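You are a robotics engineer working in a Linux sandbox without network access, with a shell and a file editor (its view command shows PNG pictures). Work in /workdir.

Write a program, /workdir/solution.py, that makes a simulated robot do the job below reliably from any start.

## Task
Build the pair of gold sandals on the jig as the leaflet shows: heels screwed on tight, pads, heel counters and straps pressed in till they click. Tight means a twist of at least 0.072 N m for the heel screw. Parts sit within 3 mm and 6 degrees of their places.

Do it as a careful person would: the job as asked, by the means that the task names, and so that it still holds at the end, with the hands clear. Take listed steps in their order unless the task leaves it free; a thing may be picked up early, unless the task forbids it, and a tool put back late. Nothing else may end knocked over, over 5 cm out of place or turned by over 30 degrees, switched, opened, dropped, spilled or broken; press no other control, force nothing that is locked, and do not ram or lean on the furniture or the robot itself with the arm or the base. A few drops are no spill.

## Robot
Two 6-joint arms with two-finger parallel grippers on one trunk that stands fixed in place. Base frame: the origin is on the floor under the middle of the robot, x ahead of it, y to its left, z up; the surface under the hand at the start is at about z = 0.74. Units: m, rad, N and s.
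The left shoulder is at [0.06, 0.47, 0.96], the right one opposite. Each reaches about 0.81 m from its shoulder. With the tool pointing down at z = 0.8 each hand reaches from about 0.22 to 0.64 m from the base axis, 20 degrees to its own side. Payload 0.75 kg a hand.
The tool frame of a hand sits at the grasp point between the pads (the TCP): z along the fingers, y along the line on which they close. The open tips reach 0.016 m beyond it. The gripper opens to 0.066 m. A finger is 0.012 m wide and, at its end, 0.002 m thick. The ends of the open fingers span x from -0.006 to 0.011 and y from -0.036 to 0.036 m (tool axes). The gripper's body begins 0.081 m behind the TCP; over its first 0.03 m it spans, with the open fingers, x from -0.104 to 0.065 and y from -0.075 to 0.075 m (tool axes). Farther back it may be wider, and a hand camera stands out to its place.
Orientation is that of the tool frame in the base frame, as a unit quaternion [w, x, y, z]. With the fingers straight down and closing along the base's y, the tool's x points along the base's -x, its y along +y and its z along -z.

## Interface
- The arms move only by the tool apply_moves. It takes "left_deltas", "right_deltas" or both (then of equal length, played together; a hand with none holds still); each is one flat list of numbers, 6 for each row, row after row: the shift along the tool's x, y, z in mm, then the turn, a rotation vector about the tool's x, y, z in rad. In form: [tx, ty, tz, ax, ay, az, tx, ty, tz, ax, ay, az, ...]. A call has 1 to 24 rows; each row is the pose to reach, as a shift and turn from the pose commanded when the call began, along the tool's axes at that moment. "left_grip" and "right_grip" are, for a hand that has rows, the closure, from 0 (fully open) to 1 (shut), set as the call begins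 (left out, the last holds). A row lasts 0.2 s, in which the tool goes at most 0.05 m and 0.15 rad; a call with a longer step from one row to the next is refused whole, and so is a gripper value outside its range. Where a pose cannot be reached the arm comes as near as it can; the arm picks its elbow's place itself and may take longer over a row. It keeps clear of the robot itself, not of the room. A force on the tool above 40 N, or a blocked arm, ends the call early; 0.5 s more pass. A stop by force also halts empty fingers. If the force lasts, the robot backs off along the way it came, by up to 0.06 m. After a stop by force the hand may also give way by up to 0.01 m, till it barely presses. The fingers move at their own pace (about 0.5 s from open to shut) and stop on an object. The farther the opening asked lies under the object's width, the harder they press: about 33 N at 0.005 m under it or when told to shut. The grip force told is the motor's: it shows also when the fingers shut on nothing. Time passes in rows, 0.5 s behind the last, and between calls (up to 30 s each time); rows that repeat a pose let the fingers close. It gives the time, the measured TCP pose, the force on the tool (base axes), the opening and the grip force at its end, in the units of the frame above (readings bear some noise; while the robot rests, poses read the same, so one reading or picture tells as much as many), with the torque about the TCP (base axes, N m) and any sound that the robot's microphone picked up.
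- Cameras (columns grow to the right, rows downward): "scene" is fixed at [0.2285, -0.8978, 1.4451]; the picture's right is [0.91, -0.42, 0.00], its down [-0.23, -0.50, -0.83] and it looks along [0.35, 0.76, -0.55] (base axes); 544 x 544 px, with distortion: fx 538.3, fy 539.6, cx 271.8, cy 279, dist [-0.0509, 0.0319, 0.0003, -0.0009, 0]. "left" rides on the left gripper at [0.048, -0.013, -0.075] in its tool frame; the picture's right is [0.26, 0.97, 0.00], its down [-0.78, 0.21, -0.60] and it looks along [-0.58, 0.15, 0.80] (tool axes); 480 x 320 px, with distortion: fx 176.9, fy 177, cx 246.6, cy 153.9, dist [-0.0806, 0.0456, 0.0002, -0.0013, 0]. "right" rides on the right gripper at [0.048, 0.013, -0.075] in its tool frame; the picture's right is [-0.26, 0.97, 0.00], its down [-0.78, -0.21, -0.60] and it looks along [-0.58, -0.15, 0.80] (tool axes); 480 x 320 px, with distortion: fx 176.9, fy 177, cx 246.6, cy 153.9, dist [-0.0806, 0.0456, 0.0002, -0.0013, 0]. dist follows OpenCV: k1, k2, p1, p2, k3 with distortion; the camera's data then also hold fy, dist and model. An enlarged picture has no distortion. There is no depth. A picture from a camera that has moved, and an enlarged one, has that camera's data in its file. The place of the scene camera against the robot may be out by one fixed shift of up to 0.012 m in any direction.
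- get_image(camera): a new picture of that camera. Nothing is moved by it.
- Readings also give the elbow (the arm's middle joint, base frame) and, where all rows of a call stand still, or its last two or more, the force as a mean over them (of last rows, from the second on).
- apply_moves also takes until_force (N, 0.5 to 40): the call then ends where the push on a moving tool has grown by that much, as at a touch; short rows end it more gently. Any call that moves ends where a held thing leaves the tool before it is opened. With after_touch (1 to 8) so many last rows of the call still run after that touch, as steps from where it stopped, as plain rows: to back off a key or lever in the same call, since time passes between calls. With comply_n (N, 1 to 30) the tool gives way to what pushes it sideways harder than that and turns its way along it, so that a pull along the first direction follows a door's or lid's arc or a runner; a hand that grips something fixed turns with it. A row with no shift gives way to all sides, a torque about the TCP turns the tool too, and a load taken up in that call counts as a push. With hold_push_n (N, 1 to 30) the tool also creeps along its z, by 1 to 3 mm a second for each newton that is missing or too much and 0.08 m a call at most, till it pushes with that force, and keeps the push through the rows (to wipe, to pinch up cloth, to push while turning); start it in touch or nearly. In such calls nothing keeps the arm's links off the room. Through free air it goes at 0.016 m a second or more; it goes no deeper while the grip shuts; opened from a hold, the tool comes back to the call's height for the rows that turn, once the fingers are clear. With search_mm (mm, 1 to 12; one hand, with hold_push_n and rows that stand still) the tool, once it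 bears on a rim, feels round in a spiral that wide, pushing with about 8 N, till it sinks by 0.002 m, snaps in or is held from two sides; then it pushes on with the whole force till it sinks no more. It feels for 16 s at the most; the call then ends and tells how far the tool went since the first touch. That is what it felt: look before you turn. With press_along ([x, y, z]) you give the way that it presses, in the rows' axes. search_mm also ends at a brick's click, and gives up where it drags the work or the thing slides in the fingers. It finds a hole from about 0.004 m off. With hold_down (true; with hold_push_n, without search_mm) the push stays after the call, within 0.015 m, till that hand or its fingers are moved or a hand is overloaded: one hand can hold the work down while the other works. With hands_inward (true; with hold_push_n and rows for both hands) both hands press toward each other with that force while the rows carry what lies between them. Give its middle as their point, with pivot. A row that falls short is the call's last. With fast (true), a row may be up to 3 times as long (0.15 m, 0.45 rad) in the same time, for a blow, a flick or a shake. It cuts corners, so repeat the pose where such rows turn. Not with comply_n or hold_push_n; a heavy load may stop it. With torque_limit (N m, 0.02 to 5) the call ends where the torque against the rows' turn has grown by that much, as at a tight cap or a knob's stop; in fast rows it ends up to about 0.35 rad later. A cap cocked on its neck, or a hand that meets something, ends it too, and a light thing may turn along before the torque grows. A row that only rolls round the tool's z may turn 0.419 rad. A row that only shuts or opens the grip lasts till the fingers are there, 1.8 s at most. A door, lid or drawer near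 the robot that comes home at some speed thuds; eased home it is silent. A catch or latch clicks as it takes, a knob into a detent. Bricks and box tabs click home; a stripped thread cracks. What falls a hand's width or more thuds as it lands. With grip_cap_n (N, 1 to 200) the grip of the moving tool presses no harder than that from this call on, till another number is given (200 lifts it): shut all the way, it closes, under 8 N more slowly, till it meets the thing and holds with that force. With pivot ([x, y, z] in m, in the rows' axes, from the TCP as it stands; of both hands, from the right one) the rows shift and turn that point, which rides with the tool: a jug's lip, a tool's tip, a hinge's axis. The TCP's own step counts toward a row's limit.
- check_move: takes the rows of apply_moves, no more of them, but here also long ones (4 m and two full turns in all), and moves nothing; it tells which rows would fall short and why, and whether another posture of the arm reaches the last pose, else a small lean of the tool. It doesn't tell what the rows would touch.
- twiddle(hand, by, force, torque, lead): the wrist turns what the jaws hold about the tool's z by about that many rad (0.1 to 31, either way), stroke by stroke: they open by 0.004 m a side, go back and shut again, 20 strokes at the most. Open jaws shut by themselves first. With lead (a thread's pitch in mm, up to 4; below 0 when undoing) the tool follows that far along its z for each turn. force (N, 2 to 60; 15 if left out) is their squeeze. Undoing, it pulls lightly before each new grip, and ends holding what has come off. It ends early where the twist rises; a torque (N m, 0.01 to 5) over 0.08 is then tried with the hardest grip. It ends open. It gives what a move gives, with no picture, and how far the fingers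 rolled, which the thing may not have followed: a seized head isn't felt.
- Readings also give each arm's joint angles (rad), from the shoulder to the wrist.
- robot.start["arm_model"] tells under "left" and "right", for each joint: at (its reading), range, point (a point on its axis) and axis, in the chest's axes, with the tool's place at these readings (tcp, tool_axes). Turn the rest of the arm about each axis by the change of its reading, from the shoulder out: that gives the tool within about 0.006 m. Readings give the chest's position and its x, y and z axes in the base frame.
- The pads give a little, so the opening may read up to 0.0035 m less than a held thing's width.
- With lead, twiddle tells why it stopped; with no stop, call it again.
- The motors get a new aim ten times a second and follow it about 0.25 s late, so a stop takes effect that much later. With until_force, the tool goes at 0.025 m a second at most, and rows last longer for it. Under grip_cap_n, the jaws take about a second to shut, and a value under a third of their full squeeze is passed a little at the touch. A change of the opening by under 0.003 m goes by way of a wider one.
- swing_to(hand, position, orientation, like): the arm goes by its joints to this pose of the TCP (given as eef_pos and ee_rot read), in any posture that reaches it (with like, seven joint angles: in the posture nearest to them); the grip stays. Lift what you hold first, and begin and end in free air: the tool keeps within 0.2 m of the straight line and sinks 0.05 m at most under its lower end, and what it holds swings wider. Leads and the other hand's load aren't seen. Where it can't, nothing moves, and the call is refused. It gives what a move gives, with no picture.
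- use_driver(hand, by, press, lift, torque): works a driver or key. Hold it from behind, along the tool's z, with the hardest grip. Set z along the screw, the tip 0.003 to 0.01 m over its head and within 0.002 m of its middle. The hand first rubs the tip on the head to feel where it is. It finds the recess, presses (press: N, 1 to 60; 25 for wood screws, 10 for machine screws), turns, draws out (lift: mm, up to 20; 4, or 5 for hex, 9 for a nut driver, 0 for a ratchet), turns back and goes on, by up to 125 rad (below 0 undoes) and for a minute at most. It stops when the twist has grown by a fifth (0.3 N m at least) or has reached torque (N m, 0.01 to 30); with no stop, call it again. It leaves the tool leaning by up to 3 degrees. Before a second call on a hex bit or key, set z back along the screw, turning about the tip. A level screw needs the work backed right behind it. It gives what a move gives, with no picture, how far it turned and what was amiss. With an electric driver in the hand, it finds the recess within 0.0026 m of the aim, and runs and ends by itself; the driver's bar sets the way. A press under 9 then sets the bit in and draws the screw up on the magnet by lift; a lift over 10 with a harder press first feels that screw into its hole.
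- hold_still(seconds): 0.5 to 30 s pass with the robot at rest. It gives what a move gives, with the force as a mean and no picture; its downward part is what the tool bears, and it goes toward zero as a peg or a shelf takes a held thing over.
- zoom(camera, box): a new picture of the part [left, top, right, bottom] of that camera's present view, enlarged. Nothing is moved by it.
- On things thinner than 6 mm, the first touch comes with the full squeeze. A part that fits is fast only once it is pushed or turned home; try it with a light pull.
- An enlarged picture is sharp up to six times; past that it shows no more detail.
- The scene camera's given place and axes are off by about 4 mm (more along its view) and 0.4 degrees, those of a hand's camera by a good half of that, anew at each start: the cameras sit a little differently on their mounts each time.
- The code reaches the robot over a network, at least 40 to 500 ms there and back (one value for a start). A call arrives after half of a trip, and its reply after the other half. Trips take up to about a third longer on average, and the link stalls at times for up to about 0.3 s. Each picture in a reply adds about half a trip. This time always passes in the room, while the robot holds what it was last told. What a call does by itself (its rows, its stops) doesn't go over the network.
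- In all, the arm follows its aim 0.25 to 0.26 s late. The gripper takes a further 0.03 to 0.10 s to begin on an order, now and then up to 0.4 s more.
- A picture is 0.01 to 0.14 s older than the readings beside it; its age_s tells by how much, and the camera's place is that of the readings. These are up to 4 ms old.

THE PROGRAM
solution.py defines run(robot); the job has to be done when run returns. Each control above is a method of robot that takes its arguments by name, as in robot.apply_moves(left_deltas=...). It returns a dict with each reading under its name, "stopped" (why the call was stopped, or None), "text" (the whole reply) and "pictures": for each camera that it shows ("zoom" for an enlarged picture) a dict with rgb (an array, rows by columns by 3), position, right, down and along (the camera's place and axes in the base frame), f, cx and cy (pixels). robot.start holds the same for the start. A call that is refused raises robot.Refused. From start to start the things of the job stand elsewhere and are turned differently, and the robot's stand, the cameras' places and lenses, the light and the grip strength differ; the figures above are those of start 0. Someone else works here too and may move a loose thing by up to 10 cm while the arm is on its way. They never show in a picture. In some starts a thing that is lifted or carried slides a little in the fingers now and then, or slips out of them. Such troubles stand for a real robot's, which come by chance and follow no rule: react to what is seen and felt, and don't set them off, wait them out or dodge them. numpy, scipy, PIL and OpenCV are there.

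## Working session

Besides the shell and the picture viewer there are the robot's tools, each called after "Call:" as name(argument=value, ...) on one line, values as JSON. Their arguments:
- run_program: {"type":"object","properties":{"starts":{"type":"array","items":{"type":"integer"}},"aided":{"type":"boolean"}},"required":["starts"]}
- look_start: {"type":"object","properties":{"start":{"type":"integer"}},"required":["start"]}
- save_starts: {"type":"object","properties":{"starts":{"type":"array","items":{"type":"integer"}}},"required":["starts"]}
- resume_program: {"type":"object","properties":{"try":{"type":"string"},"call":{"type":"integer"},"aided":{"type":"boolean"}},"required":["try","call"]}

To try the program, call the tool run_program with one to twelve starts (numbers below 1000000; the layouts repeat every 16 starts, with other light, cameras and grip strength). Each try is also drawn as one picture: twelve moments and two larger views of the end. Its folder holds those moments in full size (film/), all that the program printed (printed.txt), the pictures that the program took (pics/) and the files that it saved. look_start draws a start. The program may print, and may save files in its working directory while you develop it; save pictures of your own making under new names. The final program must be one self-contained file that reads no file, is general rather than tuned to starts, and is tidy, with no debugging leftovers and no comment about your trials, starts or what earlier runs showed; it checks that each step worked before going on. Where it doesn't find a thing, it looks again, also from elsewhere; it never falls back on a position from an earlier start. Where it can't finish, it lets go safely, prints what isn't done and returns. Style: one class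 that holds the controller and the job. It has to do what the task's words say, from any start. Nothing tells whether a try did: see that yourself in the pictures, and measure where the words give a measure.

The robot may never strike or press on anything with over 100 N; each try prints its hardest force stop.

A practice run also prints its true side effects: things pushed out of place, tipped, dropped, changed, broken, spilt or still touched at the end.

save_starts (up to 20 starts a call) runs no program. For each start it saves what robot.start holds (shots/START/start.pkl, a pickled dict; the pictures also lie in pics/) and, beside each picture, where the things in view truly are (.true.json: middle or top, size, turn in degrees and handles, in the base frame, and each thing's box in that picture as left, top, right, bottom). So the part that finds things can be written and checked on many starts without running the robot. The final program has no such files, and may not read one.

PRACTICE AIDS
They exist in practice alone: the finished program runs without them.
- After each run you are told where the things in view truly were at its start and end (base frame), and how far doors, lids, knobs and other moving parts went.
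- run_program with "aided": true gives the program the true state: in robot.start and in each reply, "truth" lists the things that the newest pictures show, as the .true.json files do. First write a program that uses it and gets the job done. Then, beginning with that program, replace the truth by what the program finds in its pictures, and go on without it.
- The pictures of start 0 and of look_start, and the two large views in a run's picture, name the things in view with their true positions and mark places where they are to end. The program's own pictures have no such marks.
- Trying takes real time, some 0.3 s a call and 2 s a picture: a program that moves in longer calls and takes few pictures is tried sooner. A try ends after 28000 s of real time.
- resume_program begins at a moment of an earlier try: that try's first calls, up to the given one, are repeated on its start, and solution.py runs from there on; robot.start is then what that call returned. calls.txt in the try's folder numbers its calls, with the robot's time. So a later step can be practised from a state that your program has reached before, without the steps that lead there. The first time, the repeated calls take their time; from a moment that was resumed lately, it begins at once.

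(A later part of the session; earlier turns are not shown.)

```bash
cd /workdir && cat src/a_geom.py src/b_mesh.py src/c_models.py
```

```text
import itertools
import math
from types import SimpleNamespace as Record

import cv2
import numpy as np
from scipy import ndimage
from scipy.interpolate import CubicSpline, PchipInterpolator
from scipy.spatial import ConvexHull, cKDTree
from scipy.spatial.transform import Rotation

MM = 1e-3
DEG = math.pi / 180
EX, EY, EZ = np.eye(3)
HANDS = ("left", "right")
OTHER = {"left": "right", "right": "left"}
SIDE = {"left": 1.0, "right": -1.0}


# ---------------------------------------------------------------- poses

def unit(v):
    v = np.asarray(v, float)
    return v / (np.linalg.norm(v, axis=-1, keepdims=True) + 1e-12)


def rot(vector):
    return cv2.Rodrigues(np.asarray(vector, float))[0]


def rotvec(matrix):
    return Rotation.from_matrix(matrix[:3, :3]).as_rotvec()


def pose(position=(0, 0, 0), turn=None):
    """A 4x4 pose from a position and a rotation matrix or vector."""
    out = np.eye(4)
    out[:3, 3] = position
    if turn is not None:
        turn = np.asarray(turn, float)
        out[:3, :3] = turn if turn.ndim == 2 else rot(turn)
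    return out


def inv(frame):
    return pose(-frame[:3, :3].T @ frame[:3, 3], frame[:3, :3].T)


def apply(frame, points):
    return np.asarray(points, float) @ frame[:3, :3].T + frame[:3, 3]


def shifted(frame, shift):
    return pose(frame[:3, 3] + shift, frame[:3, :3])


def nudged(frame, step):
    """The frame shifted and turned about its own origin, both in world axes."""
    return pose(frame[:3, 3] + step[:3], rot(step[3:]) @ frame[:3, :3])


def offset(frame, origin):
    """The step for nudged() that takes origin to frame."""
    return np.r_[frame[:3, 3] - origin[:3, 3], rotvec(frame[:3, :3] @ origin[:3, :3].T)]


def apart(a, b):
    step = offset(a, b)
    return np.linalg.norm(step[:3]), np.linalg.norm(step[3:])


def skew(v):
    return np.array([[0, -v[2], v[1]], [v[2], 0, -v[0]], [-v[1], v[0], 0]])


def wrap(angle):
    return (angle + math.pi) % (2 * math.pi) - math.pi
from a_geom import *  # DEV


# ---------------------------------------------------------------- meshes

(TABLE, MAT, JIG, WHITE, WOOD, CREAM, GOLD, TAN, BRASS, PINK, STEEL, HOLE, BROWN, RED, BLACK,
 ANY) = range(16)


def loft(rings, paint, caps=None, crease=40):
    """A skin of quads over rings of points (mm).

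    paint is one colour, or one for each band, or for each band and place round the ring.
    caps gives the colours of the two ends; None leaves an end open.
    """
    rings = np.asarray(rings, float)
    count, size = rings.shape[:2]
    index = np.arange(count * size).reshape(count, size)
    after = np.roll(index, -1, 1)
    faces = [np.stack([index[:-1], after[:-1], after[1:], index[1:]], -1).reshape(-1, 4)]
    paint = np.asarray(paint)
    paint = np.broadcast_to(paint[:, None] if paint.ndim == 1 else paint, (count - 1, size))
    paints = [paint.ravel()]
    k = np.arange((size - 1) // 2)
    strips = np.stack([k, k + 1, size - 2 - k, size - 1 - k], -1)
    lids = [index[0][strips][:, ::-1], index[-1][strips]]
    points = rings.reshape(-1, 3) * MM
    whole = points[np.vstack(faces + lids)]
    volume = np.sum(whole[:, 0] * np.cross(whole[:, 2] - whole[:, 0], whole[:, 3] - whole[:, 1]))
    for lid, colour in zip(lids, caps or (paint[0, 0], paint[-1, 0])):
        if colour is not None:
            faces.append(lid)
            paints.append(np.full(len(lid), colour))
    faces = np.vstack(faces)
    return Record(points=points, faces=faces[:, ::-1] if volume < -1e-15 else faces,
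                  paint=np.concatenate(paints), crease=crease)


def level(outline, z):
    return np.c_[outline, np.broadcast_to(z, len(outline))]


def circle(x, y, radius, sides=16):
    angle = np.arange(sides) * 2 * math.pi / sides
    radius = radius * 2 / (1 + math.cos(math.pi / sides))
    return np.c_[x + radius * np.cos(angle), y + radius * np.sin(angle)]


def rounded(x, y, length, width, radius, steps=4):
    """The outline of a rectangle with round corners."""
    corners = []
    for k, (sx, sy) in enumerate(((1, 1), (-1, 1), (-1, -1), (1, -1))):
        angle = (k + (np.linspace(0, 1, steps) if steps > 1 else np.array([.5]))) * math.pi / 2
        corners.append(np.c_[x + sx * (length / 2 - radius) + radius * np.cos(angle),
                             y + sy * (width / 2 - radius) + radius * np.sin(angle)])
    return np.vstack(corners)


def slab(outline, low, high, paint, top=None):
    return loft([level(outline, low), level(outline, high)], paint,
                (paint, paint if top is None else top))


def box(low, high, paint):
    (x0, y0, z0), (x1, y1, z1) = low, high
    return slab([(x0, y0), (x1, y0), (x1, y1), (x0, y1)], z0, z1, paint)


def turned(x, y, profile, paint, sides=16, crease=40):
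    """A round piece from (radius, height) pairs."""
    return loft([level(circle(x, y, r, sides), z) for r, z in profile], paint, crease=crease)


def hole(x, y, z, radius):
    return loft([level(circle(x, y, radius), z + 0.05)], HOLE, (None, HOLE))


def mesh(*pieces):
    """Pieces joined into one shape, with the edges that can show in a picture."""
    starts = np.cumsum([0] + [len(p.points) for p in pieces])
    points = np.vstack([p.points for p in pieces])
    faces = np.vstack([p.faces + s for p, s in zip(pieces, starts)])
    paint = np.concatenate([p.paint for p in pieces]).astype(int)
    crease = np.concatenate([np.full(len(p.faces), p.crease * DEG) for p in pieces])
    quads = points[faces]
    span = np.cross(quads[:, 2] - quads[:, 0], quads[:, 3] - quads[:, 1])
    area = np.linalg.norm(span, axis=1) / 2
    normals = span / (2 * area[:, None] + 1e-18)
    sides = {}
    for f, quad in enumerate(faces.tolist()):
        for a, b in zip(quad, quad[1:] + quad[:1]):
            if a != b:
                sides.setdefault((min(a, b), max(a, b)), []).append(f)
    ends = np.array(list(sides))
    pair = np.array([(f[0], f[-1]) for f in sides.values()])
    one, two = pair.T
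    sharp = ((one == two) | (paint[one] != paint[two])
             | (np.sum(normals[one] * normals[two], 1) < np.cos(crease[one])))
    middle = (points.min(0) + points.max(0)) / 2
    bounds = np.cumsum([0] + [len(p.faces) for p in pieces])
    chunks = [np.arange(a, min(a + 96, b)) for first, b in zip(bounds, bounds[1:])
              for a in range(first, b, 96)]
    centres = np.array([quads[c].reshape(-1, 3).mean(0) for c in chunks])
    radii = np.array([np.linalg.norm(quads[c] - m, axis=2).max() for c, m in zip(chunks, centres)])
    return Record(points=points, faces=faces, quads=quads, paint=paint, normals=normals, area=area,
                  planes=np.sum(normals * quads.mean(1), 1), ends=ends, pair=pair, sharp=sharp,
                  middle=middle, radius=np.linalg.norm(points - middle, axis=1).max(),
                  chunks=chunks, centres=centres, radii=radii, tree=None,
                  boxes=np.array([(p.points.min(0), p.points.max(0)) for p in pieces]))


def scatter(shape, count):
    """Points spread evenly over a shape, and the face of each."""
    k = np.arange(count) + 0.5
    face = np.searchsorted(np.cumsum(shape.area), k * shape.area.sum() / count)
    s, t = (k * 0.7548777 % 1)[:, None], (k * 0.5698403 % 1)[:, None]
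    a, b, c, d = shape.quads[face].transpose(1, 0, 2)
    return (a + (b - a) * s) * (1 - t) + (d + (c - d) * s) * t, face


def node(local, parent=None, shape=None, **more):
    """A frame that rides on its parent; with a shape it is a body."""
    return Record(local=np.array(local, float), parent=parent, shape=shape, **more)


def world(frame):
    return frame.local if frame.parent is None else world(frame.parent) @ frame.local


def lineage(frame):
    return [] if frame is None else [frame] + lineage(frame.parent)


def among(thing, things):
    return any(thing is other for other in things)


def cast(eye, rays, bodies):
    """For unit rays from one eye: distance to the first body, its paint there and its number."""
    depth = np.full(len(rays), np.inf)
    paint = np.full(len(rays), ANY)
    which = np.full(len(rays), -1)
    for number, body in enumerate(bodies):
        shape, frame = body.shape, world(body)
        origin, local = apply(inv(frame), eye), rays @ frame[:3, :3]
        centres = shape.centres - origin
        clear = np.sum(centres ** 2, 1) - shape.radii ** 2
        near = centres @ local.T > np.where(clear > 0, np.sqrt(np.abs(clear)), -np.inf)[:, None]
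        if not near.any():
            continue
        height = shape.planes - shape.normals @ origin
        corners = shape.quads - origin
        walls = np.cross(corners, np.roll(corners, -1, 1))
        for c in np.flatnonzero(near.any(1)):
            faces, some = shape.chunks[c], np.flatnonzero(near[c])
            faces = faces[height[faces] < 0]
            inside = walls[faces].reshape(-1, 3) @ local[some].T <= 1e-12
            f, r = np.nonzero(inside.reshape(len(faces), 4, len(some)).all(1))
            f, r = faces[f], some[r]
            reach = height[f] / np.minimum(np.sum(shape.normals[f] * local[r], 1), -1e-9)
            order = np.argsort(-reach)
            order = order[reach[order] < depth[r[order]]]
            depth[r[order]], paint[r[order]] = reach[order], shape.paint[f[order]]
            which[r[order]] = number
    return depth, paint, which
from b_mesh import *  # DEV


# ---------------------------------------------------------------- the kit's shapes (mm)
# The world frame lies on the table under the middle of the board: x towards the toes, z up.

MAT_TOP, JIG_TOP, SOCKET_TOP = 9.0, 17.0, 22.8
SOCKET_X, SOCKET_Y = -76.0, 55.0
HEEL_TOP, SEAT_TOP, TOE_TOP = 45.0, 53.0, 8.0
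SOLE_HOLES = {"screw": (0, 0), "dowel": (14, 0), "counter": (7, 20.5), "wide": (124, 30.5),
              "bow": (168, 24.5)}


def table_shape():
    """The bench, with the wall behind it and the space that belongs to the next work place."""
    return mesh(box((-200, -570, -30), (500, 1500, 0), TABLE), box((480, -570, 0), (500, 1500, 800), ANY),
                box((290, 555, 0), (480, 1500, 130), ANY))


def board_shape():
    pieces = [slab(rounded(0, 0, 339.4, 839.2, 0, 1), 0, MAT_TOP, BROWN, MAT)]
    holders = [(-30, 375, 18, 67, -30, 24.5)]
    for side in (1, -1):
        holders += [(120, side * 285, 18, 67, 120, 24.5), (40, side * 285, 18, 79, 40, 30.5),
                    (-49, side * 285, 46, 59, -35, 20.5)]
        pieces.append(slab(rounded(-76, side * 180, 28.5, 27.5, 2, 3), MAT_TOP, 54, BROWN, WOOD))
        pieces.append(slab(circle(-125, side * 285, 9.8), MAT_TOP, 17, BROWN, WOOD))
    for x, y, length, width, hole_x, hole_y in holders:
        pieces.append(slab(rounded(x, y, length, width, 3.4), MAT_TOP, 16.85, BROWN, WOOD))
        pieces += [hole(hole_x, y + side * hole_y, 16.9, 2.85) for side in (1, -1)]
    return mesh(*pieces)


def jig_shape():
    rings = [level(rounded(15, 0, 270 - 2 * inset, 216 - 2 * inset, 2.5 - inset, 3), z)
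             for inset, z in ((0, MAT_TOP), (0, 15), (0.6, 16.4), (2, JIG_TOP))]
    pieces = [loft(rings, JIG, crease=80)]
    spokes = circle(0, 0, 1, 32)
    square = spokes / np.abs(spokes).max(1)[:, None] * 26.8
    pocket = np.minimum(spokes * 18.65, (16.1, np.inf))
    for side in (1, -1):
        middle = (SOCKET_X, side * SOCKET_Y)
        rings = [level(square + middle, JIG_TOP), level(square + middle, SOCKET_TOP),
                 level(pocket + middle, SOCKET_TOP), level(pocket + middle, JIG_TOP)]
        pieces.append(loft(rings, [ANY, WHITE, ANY], (None, None)))
        pieces += [turned(70, side * y, [(3.3, JIG_TOP), (3.3, 21.6), (2.6, 23.4), (1.3, 24.5)],
                          WHITE, 12, 80) for y in (14.2, 95.8)]
    return mesh(*pieces)


def sole_profile():
    """The sole's inner edge, outer edge and underside along its length, from the screw hole."""
    length = np.array([0, 1, 4, 10, 20, 35, 50, 65, 80, 95, 110, 125, 140, 155, 170, 185, 200, 215,
                       228, 236, 239.3, 240])
    inner = [-1.2, -6.3, -14.1, -20, -24.8, -26.8, -26.35, -25.2, -20.3, -18.25, -23.2, -31.1, -35.75,
             -37, -35.7, -34.15, -30.8, -26.1, -23.3, -17.8, -14, -12]
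    outer = [1.2, 6.3, 14.1, 20, 24.8, 26.8, 26.35, 26.6, 28.3, 30.3, 31.9, 33.9, 35.7, 37, 35.7,
             34.15, 30.8, 22.4, 10, -0.9, -7.4, -9.1]
    edges = CubicSpline(np.arccos(1 - length / 120), np.c_[inner, outer])
    under = PchipInterpolator(np.array([0, 50, 60, 75, 90, 105, 120, 135, 150, 240]) - 29,
                              [45, 45, 44.4, 38, 27.2, 15.3, 5.4, 0.3, 0, 0])
    return lambda x: edges(np.arccos(1 - (x + 29) / 120)), under


def sole_shape(side):
    edges, under = sole_profile()
    x = np.r_[0.15, 1.2, 3.3, 6.5, 11, 17, 24, 32, np.arange(42, 213, 8.5), 220, 227, 232, 236, 238.5,
              239.8] - 29
    rim = np.r_[np.c_[x, edges(x)[:, 0]], np.c_[x, edges(x)[:, 1]][::-1]]
    inward = unit(unit(np.roll(rim, -1, 0) - rim) + unit(rim - np.roll(rim, 1, 0))) @ [[0, 1], [-1, 0]]
    welt = np.interp(rim[:, 0] + 29, [0, 10, 30, 200, 230, 240], [0.2, 2.8, 3.7, 5.4, 0.5, 0.1])
    rings = []
    for inset, z in ((0.8, 0), (0, 6.6), (welt[:, None], 8)):
        ring = rim + inward * inset
        rings.append(level(ring * (1, side), under(ring[:, 0]) + z))
    holes = {(x, sign * y) for x, y in SOLE_HOLES.values() for sign in (1, -1)}
    return mesh(loft(rings, GOLD, (GOLD, CREAM), 85),
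                *(hole(x, y, float(under(x)) + 8, 2.56) for x, y in sorted(holes)))


def heel_shape():
    angle = np.linspace(0.558, 2 * math.pi - 0.558, 30)
    spokes = np.c_[np.cos(angle), np.sin(angle)]
    profile = ((18, 0), (18, 4.1), (17.75, 11), (18.4, 18), (20.35, 25), (21.85, 32), (22.95, 39),
               (24, HEEL_TOP))
    body = loft([level(spokes * r, z) for r, z in profile], [WOOD] + [GOLD] * 6, (TAN, TAN), 50)
    dowel = turned(14, 0, [(2.45, HEEL_TOP), (2.45, 48.4), (1.45, 50)], STEEL, 12, 70)
    return mesh(body, dowel, hole(0, 0, HEEL_TOP, 2.6))


def screw_shape():
    profile = [(1.7, -15), (2.4, -14), (2.4, 0), (4.5, 0), (4.5, 2.8), (3.6, 4)]
    return mesh(turned(0, 0, profile, STEEL, 16, 70))


def pad_shape():
    return mesh(turned(0, 0, [(14.5, 0), (14.5, 5.4)], WHITE, 32))


def pegs(x, y):
    profile = [(1.45, -6.4), (2.38, -4.8), (2.38, 0), (3.83, 0), (3.83, 4.55)]
    return [turned(x, side * y, profile, BRASS, 12, 60) for side in (1, -1)]


def mirrored(values, knots=None):
    """An even spline over -1..1 through values given from the middle outwards."""
    knots = np.linspace(0, 1, len(values)) if knots is None else np.array(knots)
    return CubicSpline(np.r_[-knots[:0:-1], knots], np.r_[values[:0:-1], values])


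def counter_wall(along, up):
    """A point on the counter's outside: along runs -1..1 round the heel, up runs 0..1."""
    top = mirrored([42, 40, 35, 29.4, 24.5, 16.3], [0, 0.25, 0.5, 0.7, 0.85, 1])(along)
    radius = mirrored([27.4, 26.1, 25.25, 27], [0, 0.4, 0.75, 1])(along) + 6 * up * (1 - up) + 0.7 * up
    angle = math.pi + along * 117.4 * DEG
    return np.stack([radius * np.cos(angle), radius * np.sin(angle), top * up], -1)


def counter_shape():
    outside = counter_wall(np.linspace(-1, 1, 25)[:, None], np.linspace(0, 1, 5))
    inside = outside - 3.05 * unit(outside * (1, 1, 0))
    wall = loft(np.hstack([outside, inside[:, ::-1]]), [[GOLD] * 5 + [TAN] * 4 + [GOLD]], (GOLD, GOLD))
    return mesh(wall, *pegs(*SOLE_HOLES["counter"]))


ARCHES = {"wide": ([40.56, 41.06, 40.98, 39.42, 37.0, 34.94, 34.09], [11.06, 10.35, 8.3, 6.62]),
          "bow": ([24.7, 25.3, 26.65, 28.0, 28.7, 28.5, 28.0], [7.0, 6.77, 5.59, 4.14])}


def arch(kind, along):
    """Points on a strap's outside from foot (-1) to foot (1), their normals, and its half width."""
    radii, widths = (mirrored(values) for values in ARCHES[kind])
    angle = along * math.pi / 2
    spoke = np.outer(np.sin(angle), EY) + np.outer(np.cos(angle), EZ)
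    radius, slope = radii(along)[:, None], radii(along, 1)[:, None] * 2 / math.pi
    return spoke * radius + EZ, unit(spoke * radius - np.cross(spoke, EX) * slope), widths(along)


def strap_shape(kind):
    outside, normal, width = arch(kind, np.linspace(-1, 1, 25))
    inside, half = outside - 3.2 * normal, np.outer(width, EX)
    rings = np.stack([outside + half, outside - half, inside - half, inside + half], 1)
    pieces = [loft(rings, [[GOLD, GOLD, TAN, GOLD]], (GOLD, GOLD))] + pegs(0, SOLE_HOLES[kind][1])
    if kind == "bow":
        u, v = circle(0, 0, 1, 12).T
        loop = ((2.5, 3.1, 1.0, 29.6), (7, 6.1, 3.3, 29), (12, 8.7, 4.4, 28.3), (17, 10.55, 4.4, 27.6),
                (21.5, 10.4, 2.6, 26.65), (23, 7.55, 1.5, 26))
        pieces += [loft([np.c_[u * wide, side * y * (1 - 0.04 * u * u), z + v * thick]
                         for y, wide, thick, z in loop], PINK, crease=85) for side in (1, -1)]
        knot = ((-3.5, 0.7), (-1.9, 1), (1.9, 1), (3.5, 0.7))
        pieces.append(loft([np.c_[u * 5.1 * size, y + 0 * u, 29.6 + v * 4.9 * size] for y, size in knot],
                           PINK, crease=85))
    return mesh(*pieces)


# Along a finger, from its tip: z, least and greatest x, inner and outer face beyond the opening.
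FINGER = np.array([(16.2, -2.2, 8.2, 0, 2.5), (-17.6, -13, 14.7, 3, 15.5), (-36, -19, 21, 4.3, 23),
                   (-42, -21, 27, 4.8, 27), (-50, -23, 30, 5.5, 29), (-57, -20, 25, 6, 29),
                   (-81, -20, 25, 6, 29)])


def finger_shape(side, sections=FINGER, caps=None):
    rings = [level([(x0, side * inner), (x1, side * inner), (x1, side * outer), (x0, side * outer)], z)
             for z, x0, x1, inner, outer in sections]
    return mesh(loft(rings, BLACK, caps))


def palm_shape():
    return mesh(box((-22, -70, -125), (25, 70, -83), BLACK), box((-104, -21, -125), (-22, 21, -83), BLACK),
                box((-30, -30, -215), (30, 30, -125), BLACK))


def lens_shape():
    return mesh(box((-14, -14, -28), (14, 14, -1), BLACK))


def link_shape():
    return mesh(box((-25, -25, -20), (25, 25, 320), BLACK))


def driver_shape():
    """The screwdriver, lying along x."""
    profile = ((9, -102), (15, -96), (16, -84), (15.5, -45), (13, -15), (13.5, -2), (9, 6))
    handle = turned(0, 0, profile, [RED, RED, BLACK, BLACK, RED, RED])
    shaft = turned(0, 0, [(3, 6), (3, 102)], STEEL, 8)
    for piece in (handle, shaft):
        piece.points = np.roll(piece.points, 1, 1)
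    return mesh(handle, shaft)


LEAFLET_LEAN = 27 * DEG


def leaflet_shape(half):
    """The leaflet and its prop, from the middle of its lower edge: z runs up the sheet."""
    return mesh(box((0, -half, 0), (4, half, 300), ANY), box((4, 60 - half, 80), (80, half - 60, 200), ANY))
```

```bash
cd /workdir && cat src/d_vision.py src/e_arm.py
```

```text
from b_mesh import *  # DEV


# ---------------------------------------------------------------- pictures

# For each paint: mean and spread of log brightness, warmth and redness, against the table top.
COLOURS = np.array([
    [0.00, 0.00, 0.00, 0.22, 0.07, 0.04],
    [-0.55, -0.36, -0.22, 0.25, 0.10, 0.06],
    [-0.58, -0.14, 0.06, 0.25, 0.07, 0.04],
    [0.25, -0.04, 0.02, 0.30, 0.07, 0.05],
    [-0.25, 0.52, -0.06, 0.35, 0.18, 0.06],
    [0.25, 0.24, 0.01, 0.20, 0.10, 0.05],
    [-0.30, 0.50, -0.12, 0.40, 0.18, 0.08],
    [-0.15, 0.45, -0.02, 0.40, 0.14, 0.06],
    [-0.40, 0.90, -0.22, 0.50, 0.35, 0.12],
    [-0.25, 0.35, 0.55, 0.40, 0.16, 0.20],
    [-0.40, -0.08, 0.00, 0.60, 0.14, 0.09],
    [-1.20, 0.30, -0.03, 0.50, 0.35, 0.12],
    [-0.90, 0.55, -0.10, 0.40, 0.25, 0.10],
    [-0.55, 0.90, 0.50, 0.40, 0.25, 0.18],
    [-1.70, -0.05, 0.02, 0.45, 0.14, 0.08],
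    [-0.60, 0.00, 0.00, 1.50, 0.90, 0.60]], np.float32)


def tones(rgb):
    """Log brightness, warmth (red over blue) and redness (magenta over green)."""
    r, g, b = np.moveaxis(np.log(np.asarray(rgb, np.float32) + 6), -1, 0)
    return np.stack([(r + g + b) / 3, r - b, (r + b) / 2 - g], -1)


def misfit(tone, paint):
    """The squared distance of tones from what a paint should look like."""
    return ((tone - COLOURS[paint, :3]) / COLOURS[paint, 3:]) ** 2 @ np.ones(3, np.float32)


def likeness(tone, paint):
    return (1 + misfit(tone, paint) / 5) ** -4 / np.prod(COLOURS[paint, 3:])


def make_view(picture, camera, blinds=()):
    """An undistorted picture, with the frame of its camera and the robot's parts as they stood."""
    rgb = picture["rgb"]
    tone = tones(rgb[::4, ::4]).reshape(-1, 3)
    grey = tone[(np.abs(tone[:, 1] - 0.05) < 0.22) & (np.abs(tone[:, 2]) < 0.1) & (tone[:, 0] > 4.7)]
    white = np.median(grey, 0) if len(grey) > 100 else np.array([5.15, 0.06, -0.02])
    return Record(rgb=rgb, camera=camera, blinds=list(blinds), f=float(picture["f"]), white=white,
                  centre=np.array([picture["cx"], picture["cy"]], float) - PIXEL_MIDDLE,
                  size=np.array(rgb.shape[1::-1]),
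                  smooth=cv2.GaussianBlur(rgb.astype(np.float32), (0, 0), 0.7))


PIXEL_MIDDLE = 0.5


def project(view, points):
    """Pixels and depths of world points."""
    seen = apply(inv(world(view.camera)), points)
    return view.centre + view.f * seen[..., :2] / np.maximum(seen[..., 2:], 1e-4), seen[..., 2]


def sight(view, pixels):
    """The eye and the unit rays through pixels."""
    frame = world(view.camera)
    rays = np.c_[(np.reshape(pixels, (-1, 2)) - view.centre) / view.f]
    return frame[:3, 3], unit(level(rays, 1.0) @ frame[:3, :3].T)


def framed(view, pixels, margin=0):
    return np.all((pixels >= margin) & (pixels <= view.size - 1 - margin), -1)


def lookup(image, pixels):
    flat = np.reshape(pixels, (-1, 2)).astype(np.float32)
    rows = np.zeros((len(flat) // 1024 + 1, 1024, 2), np.float32)
    rows.reshape(-1, 2)[:len(flat)] = flat
    values = cv2.remap(image, rows, None, cv2.INTER_LINEAR, borderMode=cv2.BORDER_REPLICATE)
    values = values.reshape((-1,) + image.shape[2:])[:len(flat)]
    return values.reshape(np.shape(pixels)[:-1] + image.shape[2:])


def pixel_grid(view, step):
    return np.stack(np.meshgrid(*(np.arange(step / 2, n, step) for n in view.size)), -1)


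def balance(view, bodies):
    """Work out the picture's exposure and colour cast from the surfaces it should show."""
    pixels = pixel_grid(view, 16).reshape(-1, 2)
    paint = cast(*sight(view, pixels), bodies + view.blinds)[1]
    rgb = lookup(view.smooth, pixels)
    tone = tones(rgb) - COLOURS[paint, :3]
    fair = np.all(np.abs(tone - view.white) < (1.0, 0.22, 0.12), 1) & (rgb.max(1) < 250)
    plain = fair & np.isin(paint, (TABLE, MAT, JIG, WHITE, CREAM))
    if plain.sum() > 12:
        view.white = np.median(tone[plain], 0)


def outline(view, body, bodies, spacing):
    """Points along the edges of a body that should show, with the paint on either side."""
    shape, frame = body.shape, world(body)
    eye = world(view.camera)[:3, 3]
    facing = (shape.normals @ apply(inv(frame), eye) > shape.planes)[shape.pair]
    rim = facing[:, 0] != facing[:, 1]
    edges = np.flatnonzero(rim | (shape.sharp & facing[:, 0]))
    a, b = apply(frame, shape.points)[shape.ends[edges].T]
    cuts = np.ceil(np.linalg.norm(b - a, axis=1) / 0.01 + 1e-9).astype(int)
    edge = np.repeat(np.arange(len(edges)), cuts)
    share = 1 / cuts[edge]
    begin = (np.arange(len(edge)) - (np.cumsum(cuts) - cuts)[edge]) * share
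    (p, q), depth = project(view, a[edge] + (b - a)[edge] * np.array([begin, begin + share])[..., None])
    shown = (depth.min(0) > 0.02) & (framed(view, p) | framed(view, q))
    length = np.linalg.norm(q - p, axis=1) * shown
    marks = np.arange(spacing / 2, length.sum(), max(spacing, length.sum() / 500))
    k = np.searchsorted(np.cumsum(length), marks)
    along = begin[k] + share[k] * (1 - (np.cumsum(length)[k] - marks) / length[k])
    points = a[edge[k]] + (b - a)[edge[k]] * along[:, None]
    pixels, depth = project(view, points)
    normals = unit(q - p)[k] @ [[0, 1], [-1, 0]]
    probes = pixels + np.array([0, -2.2, 2.2])[:, None, None] * normals
    reach, paint, _ = (v.reshape(3, -1) for v in cast(*sight(view, probes), bodies + view.blinds))
    distance = np.linalg.norm(points - eye, axis=1)
    keep = (framed(view, pixels, 4) & (reach[0] > distance - 0.6 * MM)
            & (reach[1:].min(0) > distance - 0.012 - 12 * depth / view.f))
    return Record(view=view, body=body, points=apply(inv(frame), points[keep]), pixels=pixels[keep],
                  normals=normals[keep], paint=paint[1:, keep], scale=view.f / depth[keep],
                  edge=edges[edge[k]][keep], along=along[keep])


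def find_edges(trace, reach, choices=4):
    """Search across each outline point for steps in colour that could be that edge."""
    view = trace.view
    steps = np.arange(-reach - 3, reach + 4)
    line = trace.pixels[:, None] + steps[:, None] * trace.normals[:, None]
    tangent = (trace.normals @ [[0, 1], [-1, 0]])[:, None]
    rgb = sum(lookup(view.smooth, line + k * tangent) for k in (-1.2, 0, 1.2)) / 3
    change = rgb[:, 2:] - rgb[:, :-2]
    grey = change.mean(2, keepdims=True)
    slope = np.sqrt(grey[..., 0] ** 2 + 1.5 * np.sum((change - grey) ** 2, 2))
    before, here, after = slope[:, 1:-3], slope[:, 2:-2], slope[:, 3:-1]
    tone = tones(rgb) - view.white
    burnt = rgb.max(2) > 248
    fits = []
    for part, paint in zip((slice(0, -6), slice(6, None)), trace.paint):
        wrong = misfit(tone[:, part], paint[:, None])
        bright = (COLOURS[paint, 0] > -0.45)[:, None]
        fits.append(np.where(burnt[:, part] & bright, np.minimum(wrong, 8), wrong))
    plausible = 1 / (1 + (fits[0] / 14) ** 2) / (1 + (fits[1] / 14) ** 2)
    weight = here ** 2 / (here ** 2 + 12 ** 2) * plausible
    weight *= (here >= before) & (here > after) & (here > 3.5) & framed(view, line[:, 3:-3], 2)
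    place = steps[3:-3] + 0.5 * (after - before) / np.maximum(2 * here - before - after, 1e-3)
    best = np.argsort(-weight, 1)[:, :choices]
    trace.weight = np.take_along_axis(weight, best, 1)
    trace.found = np.where(trace.weight > 0, np.take_along_axis(place, best, 1), 0)
    trace.trust = np.where(trace.paint[0] == trace.paint[1], 0.4, 1.0)
    return trace


def edge_errors(trace, blur):
    """How far each outline point is from its likely edge (pixels), how sure that is, and the
    change of that distance with the point's place."""
    view = trace.view
    points = apply(world(trace.body), trace.points)
    pixels, depth = project(view, points)
    gaps = trace.found - np.sum((pixels - trace.pixels) * trace.normals, 1)[:, None]
    spread = np.hypot(blur, 0.2 * MM * trace.scale)
    votes = trace.weight * np.exp(-0.5 * (gaps / spread[:, None]) ** 2)
    total = votes.sum(1)
    error = np.sum(votes * gaps, 1) / (total + 1e-12)
    slant = np.sum((pixels - view.centre) * trace.normals, 1) / view.f
    pull = np.c_[trace.normals, -slant] * (view.f / depth)[:, None] @ world(view.camera)[:3, :3].T
    return Record(points=points, error=error, sure=total / (total + 0.15), spread=spread, pull=pull)


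def spread(position, angle):
    """The information of a pose known to so many mm and degrees (one value, or one an axis)."""
    sigma = np.r_[np.broadcast_to(position, 3) * MM, np.broadcast_to(angle, 3) * DEG]
    return np.diag(sigma ** -2.0)


def loose(frame, information, about=None):
    """A frame that a fit may move, with what is known of it beforehand (in its parent's axes)."""
    return Record(frame=frame, information=information,
                  about=(frame.local if about is None else about).copy())


def levers(frame, points, pull):
    """How distances along pull change when a frame is nudged in its parent's axes."""
    axes = np.eye(3) if frame.parent is None else world(frame.parent)[:3, :3]
    return np.c_[pull @ axes, np.cross(points - world(frame)[:3, 3], pull) @ axes]


def fit(views, targets, bodies, free, reaches=(10, 4)):
    """Move the free frames till the targets' edges lie on the edges in the pictures.

    Gives, for each target, the share of its outline that was found and how many points showed,
    and for each free frame the covariance that is left.
    """
    size = 6 * len(free)
    for reach in reaches:
        traces = [outline(view, body, bodies, 4 if reach < 8 else 6)
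                  for view in views for body in targets]
        traces = [find_edges(trace, reach) for trace in traces if len(trace.points)]
        for blur in np.geomspace(reach / 2, max(reach / 7, 0.6), 5):
            normal, right = np.zeros((size, size)), np.zeros(size)
            for k, item in enumerate(free):
                block = slice(6 * k, 6 * k + 6)
                normal[block, block] = item.information
                right[block] = item.information @ offset(item.about, item.frame.local)
            for trace in traces:
                seen = edge_errors(trace, blur)
                rows = np.zeros((len(seen.error), size))
                for k, item in enumerate(free):
                    sign = (among(item.frame, lineage(trace.body))
                            - among(item.frame, lineage(trace.view.camera)))
                    if sign:
                        rows[:, 6 * k:6 * k + 6] = sign * levers(item.frame, seen.points, seen.pull)
                weight = 0.5 * seen.sure * trace.trust / seen.spread ** 2
                normal += rows.T @ (rows * weight[:, None])
                right += rows.T @ (weight * seen.error)
            for item, step in zip(free, np.linalg.solve(normal, right).reshape(-1, 6)):
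                item.frame.local = nudged(item.frame.local, step)
    found, shown = np.zeros((2, len(targets)))
    for trace in traces:
        k = next(k for k, body in enumerate(targets) if body is trace.body)
        found[k] += np.sum(np.minimum(edge_errors(trace, 0.8).sure / 0.7, 1) * trace.trust)
        shown[k] += trace.trust.sum()
    covariance = np.linalg.inv(normal)
    return Record(share=found / np.maximum(shown, 1), shown=shown, found=found, traces=traces,
                  covariance=[covariance[k:k + 6, k:k + 6] for k in range(0, size, 6)])


def paint_maps(view, paints, blur):
    """For each paint, how likely each pixel shows it."""
    tone = tones(view.smooth) - view.white
    tone[view.smooth.min(2) > 235] = 0
    odds = {p: likeness(tone, p) for p in (TABLE, MAT, JIG, WHITE, WOOD, CREAM, GOLD, BLACK, ANY)}
    total = sum(odds.values())
    return [cv2.GaussianBlur((odds[p] / total).astype(np.float32), (0, 0), blur) for p in paints]


def search_pose(view, points, paints, pivot, sigma, rounds=12, crowd=360):
    """The step about a pivot that lays painted world points on like colours in the picture."""
    kinds, kind = np.unique(paints, return_inverse=True)
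    weight = 1 / np.sqrt(np.bincount(kind))[kind]
    camera = inv(world(view.camera))
    random = np.random.default_rng(0)
    sigma = np.asarray(sigma, float)
    mean, covariance = np.zeros(6), np.eye(6)
    for turn in range(rounds):
        if turn % 4 == 0:
            maps = np.array(paint_maps(view, list(kinds) + [BLACK], 6 / (1 + turn / 2)))
            maps = np.pad(maps[:-1] - 0.35 * (1 - maps[-1]), ((0, 0), (1, 1), (1, 1)))
        draws = random.multivariate_normal(mean, covariance, crowd * (4 if turn == 0 else 1))
        steps = draws * sigma
        axes = (camera[:3, :3] @ Rotation.from_rotvec(steps[:, 3:]).as_matrix()).astype(np.float32)
        seen = axes @ (points - pivot).T.astype(np.float32)
        seen += apply(camera, pivot + steps[:, :3])[:, :, None]
        scale = view.f / np.maximum(seen[:, 2], 1e-3)
        u, v = (np.clip(seen[:, k] * scale + view.centre[k] + 1.5, 0, view.size[k] + 1).astype(int)
                for k in (0, 1))
        score = maps[kind, v, u] @ weight / weight.sum() - 0.0005 * np.sum(draws ** 2, 1)
        best = draws[np.argsort(-score)[:crowd // 12]]
        mean, covariance = best.mean(0), 1.2 * np.cov(best.T) + 1e-6 * np.eye(6)
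    return mean * sigma
from a_geom import *  # DEV


# ---------------------------------------------------------------- arms

UPPER_ARM = np.array([0.05955, 0.0, 0.3])
FOREARM, WRIST = 0.3, 0.1997
TOOL_AXES = np.array([[0.0, 0, 1], [0, 1, 0], [-1, 0, 0]])
DOWN = np.diag([-1.0, 1, -1])
JOINT_LOW = np.array([-1.4, -0.9, 0.4, -2.6, 0.22, -2.95])
JOINT_HIGH = np.array([1.5, 1.23, 2.75, 2.6, 2.05, 2.95])
STIFFNESS = np.array([43.0, 265, 227, 10.4, 37, 10.4])


def chain(hand, joints):
    """The tool's pose from the shoulder, with each joint's axis and a point on it."""
    sign = -SIDE[hand]
    steps = ((EZ * sign, 0, np.zeros(3)), (EY, 0, UPPER_ARM), (EY, -math.pi / 2, EX * FOREARM),
             (EX * sign, 0, np.zeros(3)), (EY, 0, np.zeros(3)), (EX * sign, 0, EX * WRIST))
    turn, point, axes, points = np.eye(3), np.zeros(3), [], []
    for angle, (axis, zero, link) in zip(joints, steps):
        axes.append(turn @ axis)
        points.append(point)
        turn = turn @ rot(axis * (angle + zero))
        point = point + turn @ link
    return pose(point, turn @ TOOL_AXES), np.array(axes), np.array(points)


def forward(hand, joints):
    return chain(hand, joints)[0]


def jacobian(hand, joints):
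    tool, axes, points = chain(hand, joints)
    return np.vstack([np.cross(axes, tool[:3, 3] - points).T, axes.T])


def inverse(hand, tools):
    """Joint angles (elbow up, wrist bent down) for tool poses given from the shoulder."""
    sign, upper = -SIDE[hand], np.linalg.norm(UPPER_ARM)
    x, y, z = np.moveaxis(tools[..., :3, 3] - tools[..., :3, 2] * WRIST, -1, 0)
    swing, reach = np.arctan2(y, x), np.sqrt(x * x + y * y + z * z)
    rise = np.arcsin(z / reach)
    shoulder = np.arccos(np.clip((upper ** 2 + reach ** 2 - FOREARM ** 2) / (2 * upper * reach), -1, 1))
    pitch = np.arcsin(np.clip(upper * np.sin(shoulder) / FOREARM, -1, 1)) - rise
    lift = math.atan2(UPPER_ARM[2], UPPER_ARM[0]) - rise - shoulder
    ahead = np.stack([np.cos(swing) * np.cos(pitch), np.sin(swing) * np.cos(pitch), -np.sin(pitch)], -1)
    aside = np.stack([-np.sin(swing), np.cos(swing), 0 * swing], -1)
    rest = np.stack([ahead, aside, np.cross(ahead, aside)], -2) @ tools[..., :3, :3] @ TOOL_AXES.T
    return np.stack([sign * swing, lift, pitch - lift + math.pi / 2,
                     sign * np.arctan2(rest[..., 1, 0], -rest[..., 2, 0]),
                     np.arccos(np.clip(rest[..., 0, 0], -1, 1)),
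                     sign * np.arctan2(rest[..., 0, 1], rest[..., 0, 2])], -1)


def leeway(joints):
    """How far the joints are from the nearest end of their useful range (rad)."""
    return np.minimum(joints - JOINT_LOW, JOINT_HIGH - joints).min(-1)


def lag(hand, joints):
    """How far a command must lie from the joints: the sag, and the friction either way."""
    tool, axes, points = chain(hand, joints)
    masses = ((0.8, 0.3 * points[1] + 0.7 * points[2], 2), (0.75, 0.35 * points[2] + 0.65 * points[3], 3),
              (0.75, apply(tool, (-0.02, 0, -0.11)), 6))
    load = np.zeros(6)
    for mass, centre, count in masses:
        load[:count] += np.sum(axes * np.cross(centre - points, -9.81 * mass * EZ), 1)[:count]
    sag = -load * (0, 3.4, 1.8, 0, 6.0, 0)
    friction = np.array([2.2, 7, 7.5, 2.3, 2.8, 3.5]) + np.abs(load) * (0, 2.1, 0, 0, 0, 0)
    return sag * 1e-3, friction * 1e-3


MOUNTS = {"left": pose((0.048, -0.013, -0.075), (-0.5443, -0.4189, 1.2644)),
          "right": pose((0.048, 0.013, -0.075), (-0.4485, -0.5834, 1.759))}
# What the readings may be out by: six joint zeros, the camera on its mount, the shoulder's place.
BIAS_SPREAD = np.r_[0.03, 0.01, 0.01, 0.06, 0.06, 0.06, [0.002] * 3, [0.004] * 3, [0.015] * 3]
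WIDEST = 0.066


def read_joints(hand, reply):
    """Joint angles from a reply, sharpened with its finer reading of the tool's pose."""
    w, x, y, z = reply[hand + "_ee_rot"]
    tool = pose(reply[hand + "_eef_pos"] - shoulder_of(hand), Rotation.from_quat([x, y, z, w]).as_matrix())
    joints = np.delete(reply[hand + "_joint angles"], 2)
    weight = np.array([8.0, 8, 8, 1, 1, 1])
    rows = jacobian(hand, joints) * weight[:, None]
    wrong = offset(tool, forward(hand, joints)) * weight
    return joints + np.linalg.solve(rows.T @ rows + np.eye(6), rows.T @ wrong)


def shoulder_of(hand):
    return np.array([0.06, 0.47 * SIDE[hand], 0.96])


def tool_at(arm, joints):
    """Where the tool truly is, in the world, at these readings."""
    return shifted(arm.base, arm.bias[12:]) @ forward(arm.hand, joints + arm.bias[:6])


def joints_for(arm, tools):
    """The readings at which the tool truly has these world poses."""
    return inverse(arm.hand, inv(shifted(arm.base, arm.bias[12:])) @ tools) - arm.bias[:6]


def mount_of(arm):
    return nudged(MOUNTS[arm.hand], arm.bias[6:12])


def calibrate(arm):
    """Fit the arm's biases to all the camera poses that pictures have given so far."""
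    for _ in range(6 if len(arm.sightings) < 10 else 2):
        normal, right = np.diag(BIAS_SPREAD ** -2), -arm.bias / BIAS_SPREAD ** 2
        base = shifted(arm.base, arm.bias[12:])
        for joints, seen, information in arm.sightings:
            tool, axes, points = chain(arm.hand, joints + arm.bias[:6])
            tool, axes = base @ tool, axes @ base[:3, :3].T
            camera = tool @ mount_of(arm)
            rows = np.zeros((6, 15))
            rows[:3, :6], rows[3:, :6] = np.cross(axes, camera[:3, 3] - apply(base, points)).T, axes.T
            rows[:3, 6:9] = rows[3:, 9:12] = tool[:3, :3]
            rows[:3, 12:] = np.eye(3)
            wrong = offset(seen, camera)
            pull = rows.T @ information / math.sqrt(1 + wrong @ information @ wrong / 12)
            normal, right = normal + pull @ rows, right + pull @ wrong
        arm.bias = arm.bias + np.linalg.solve(normal, right)
```

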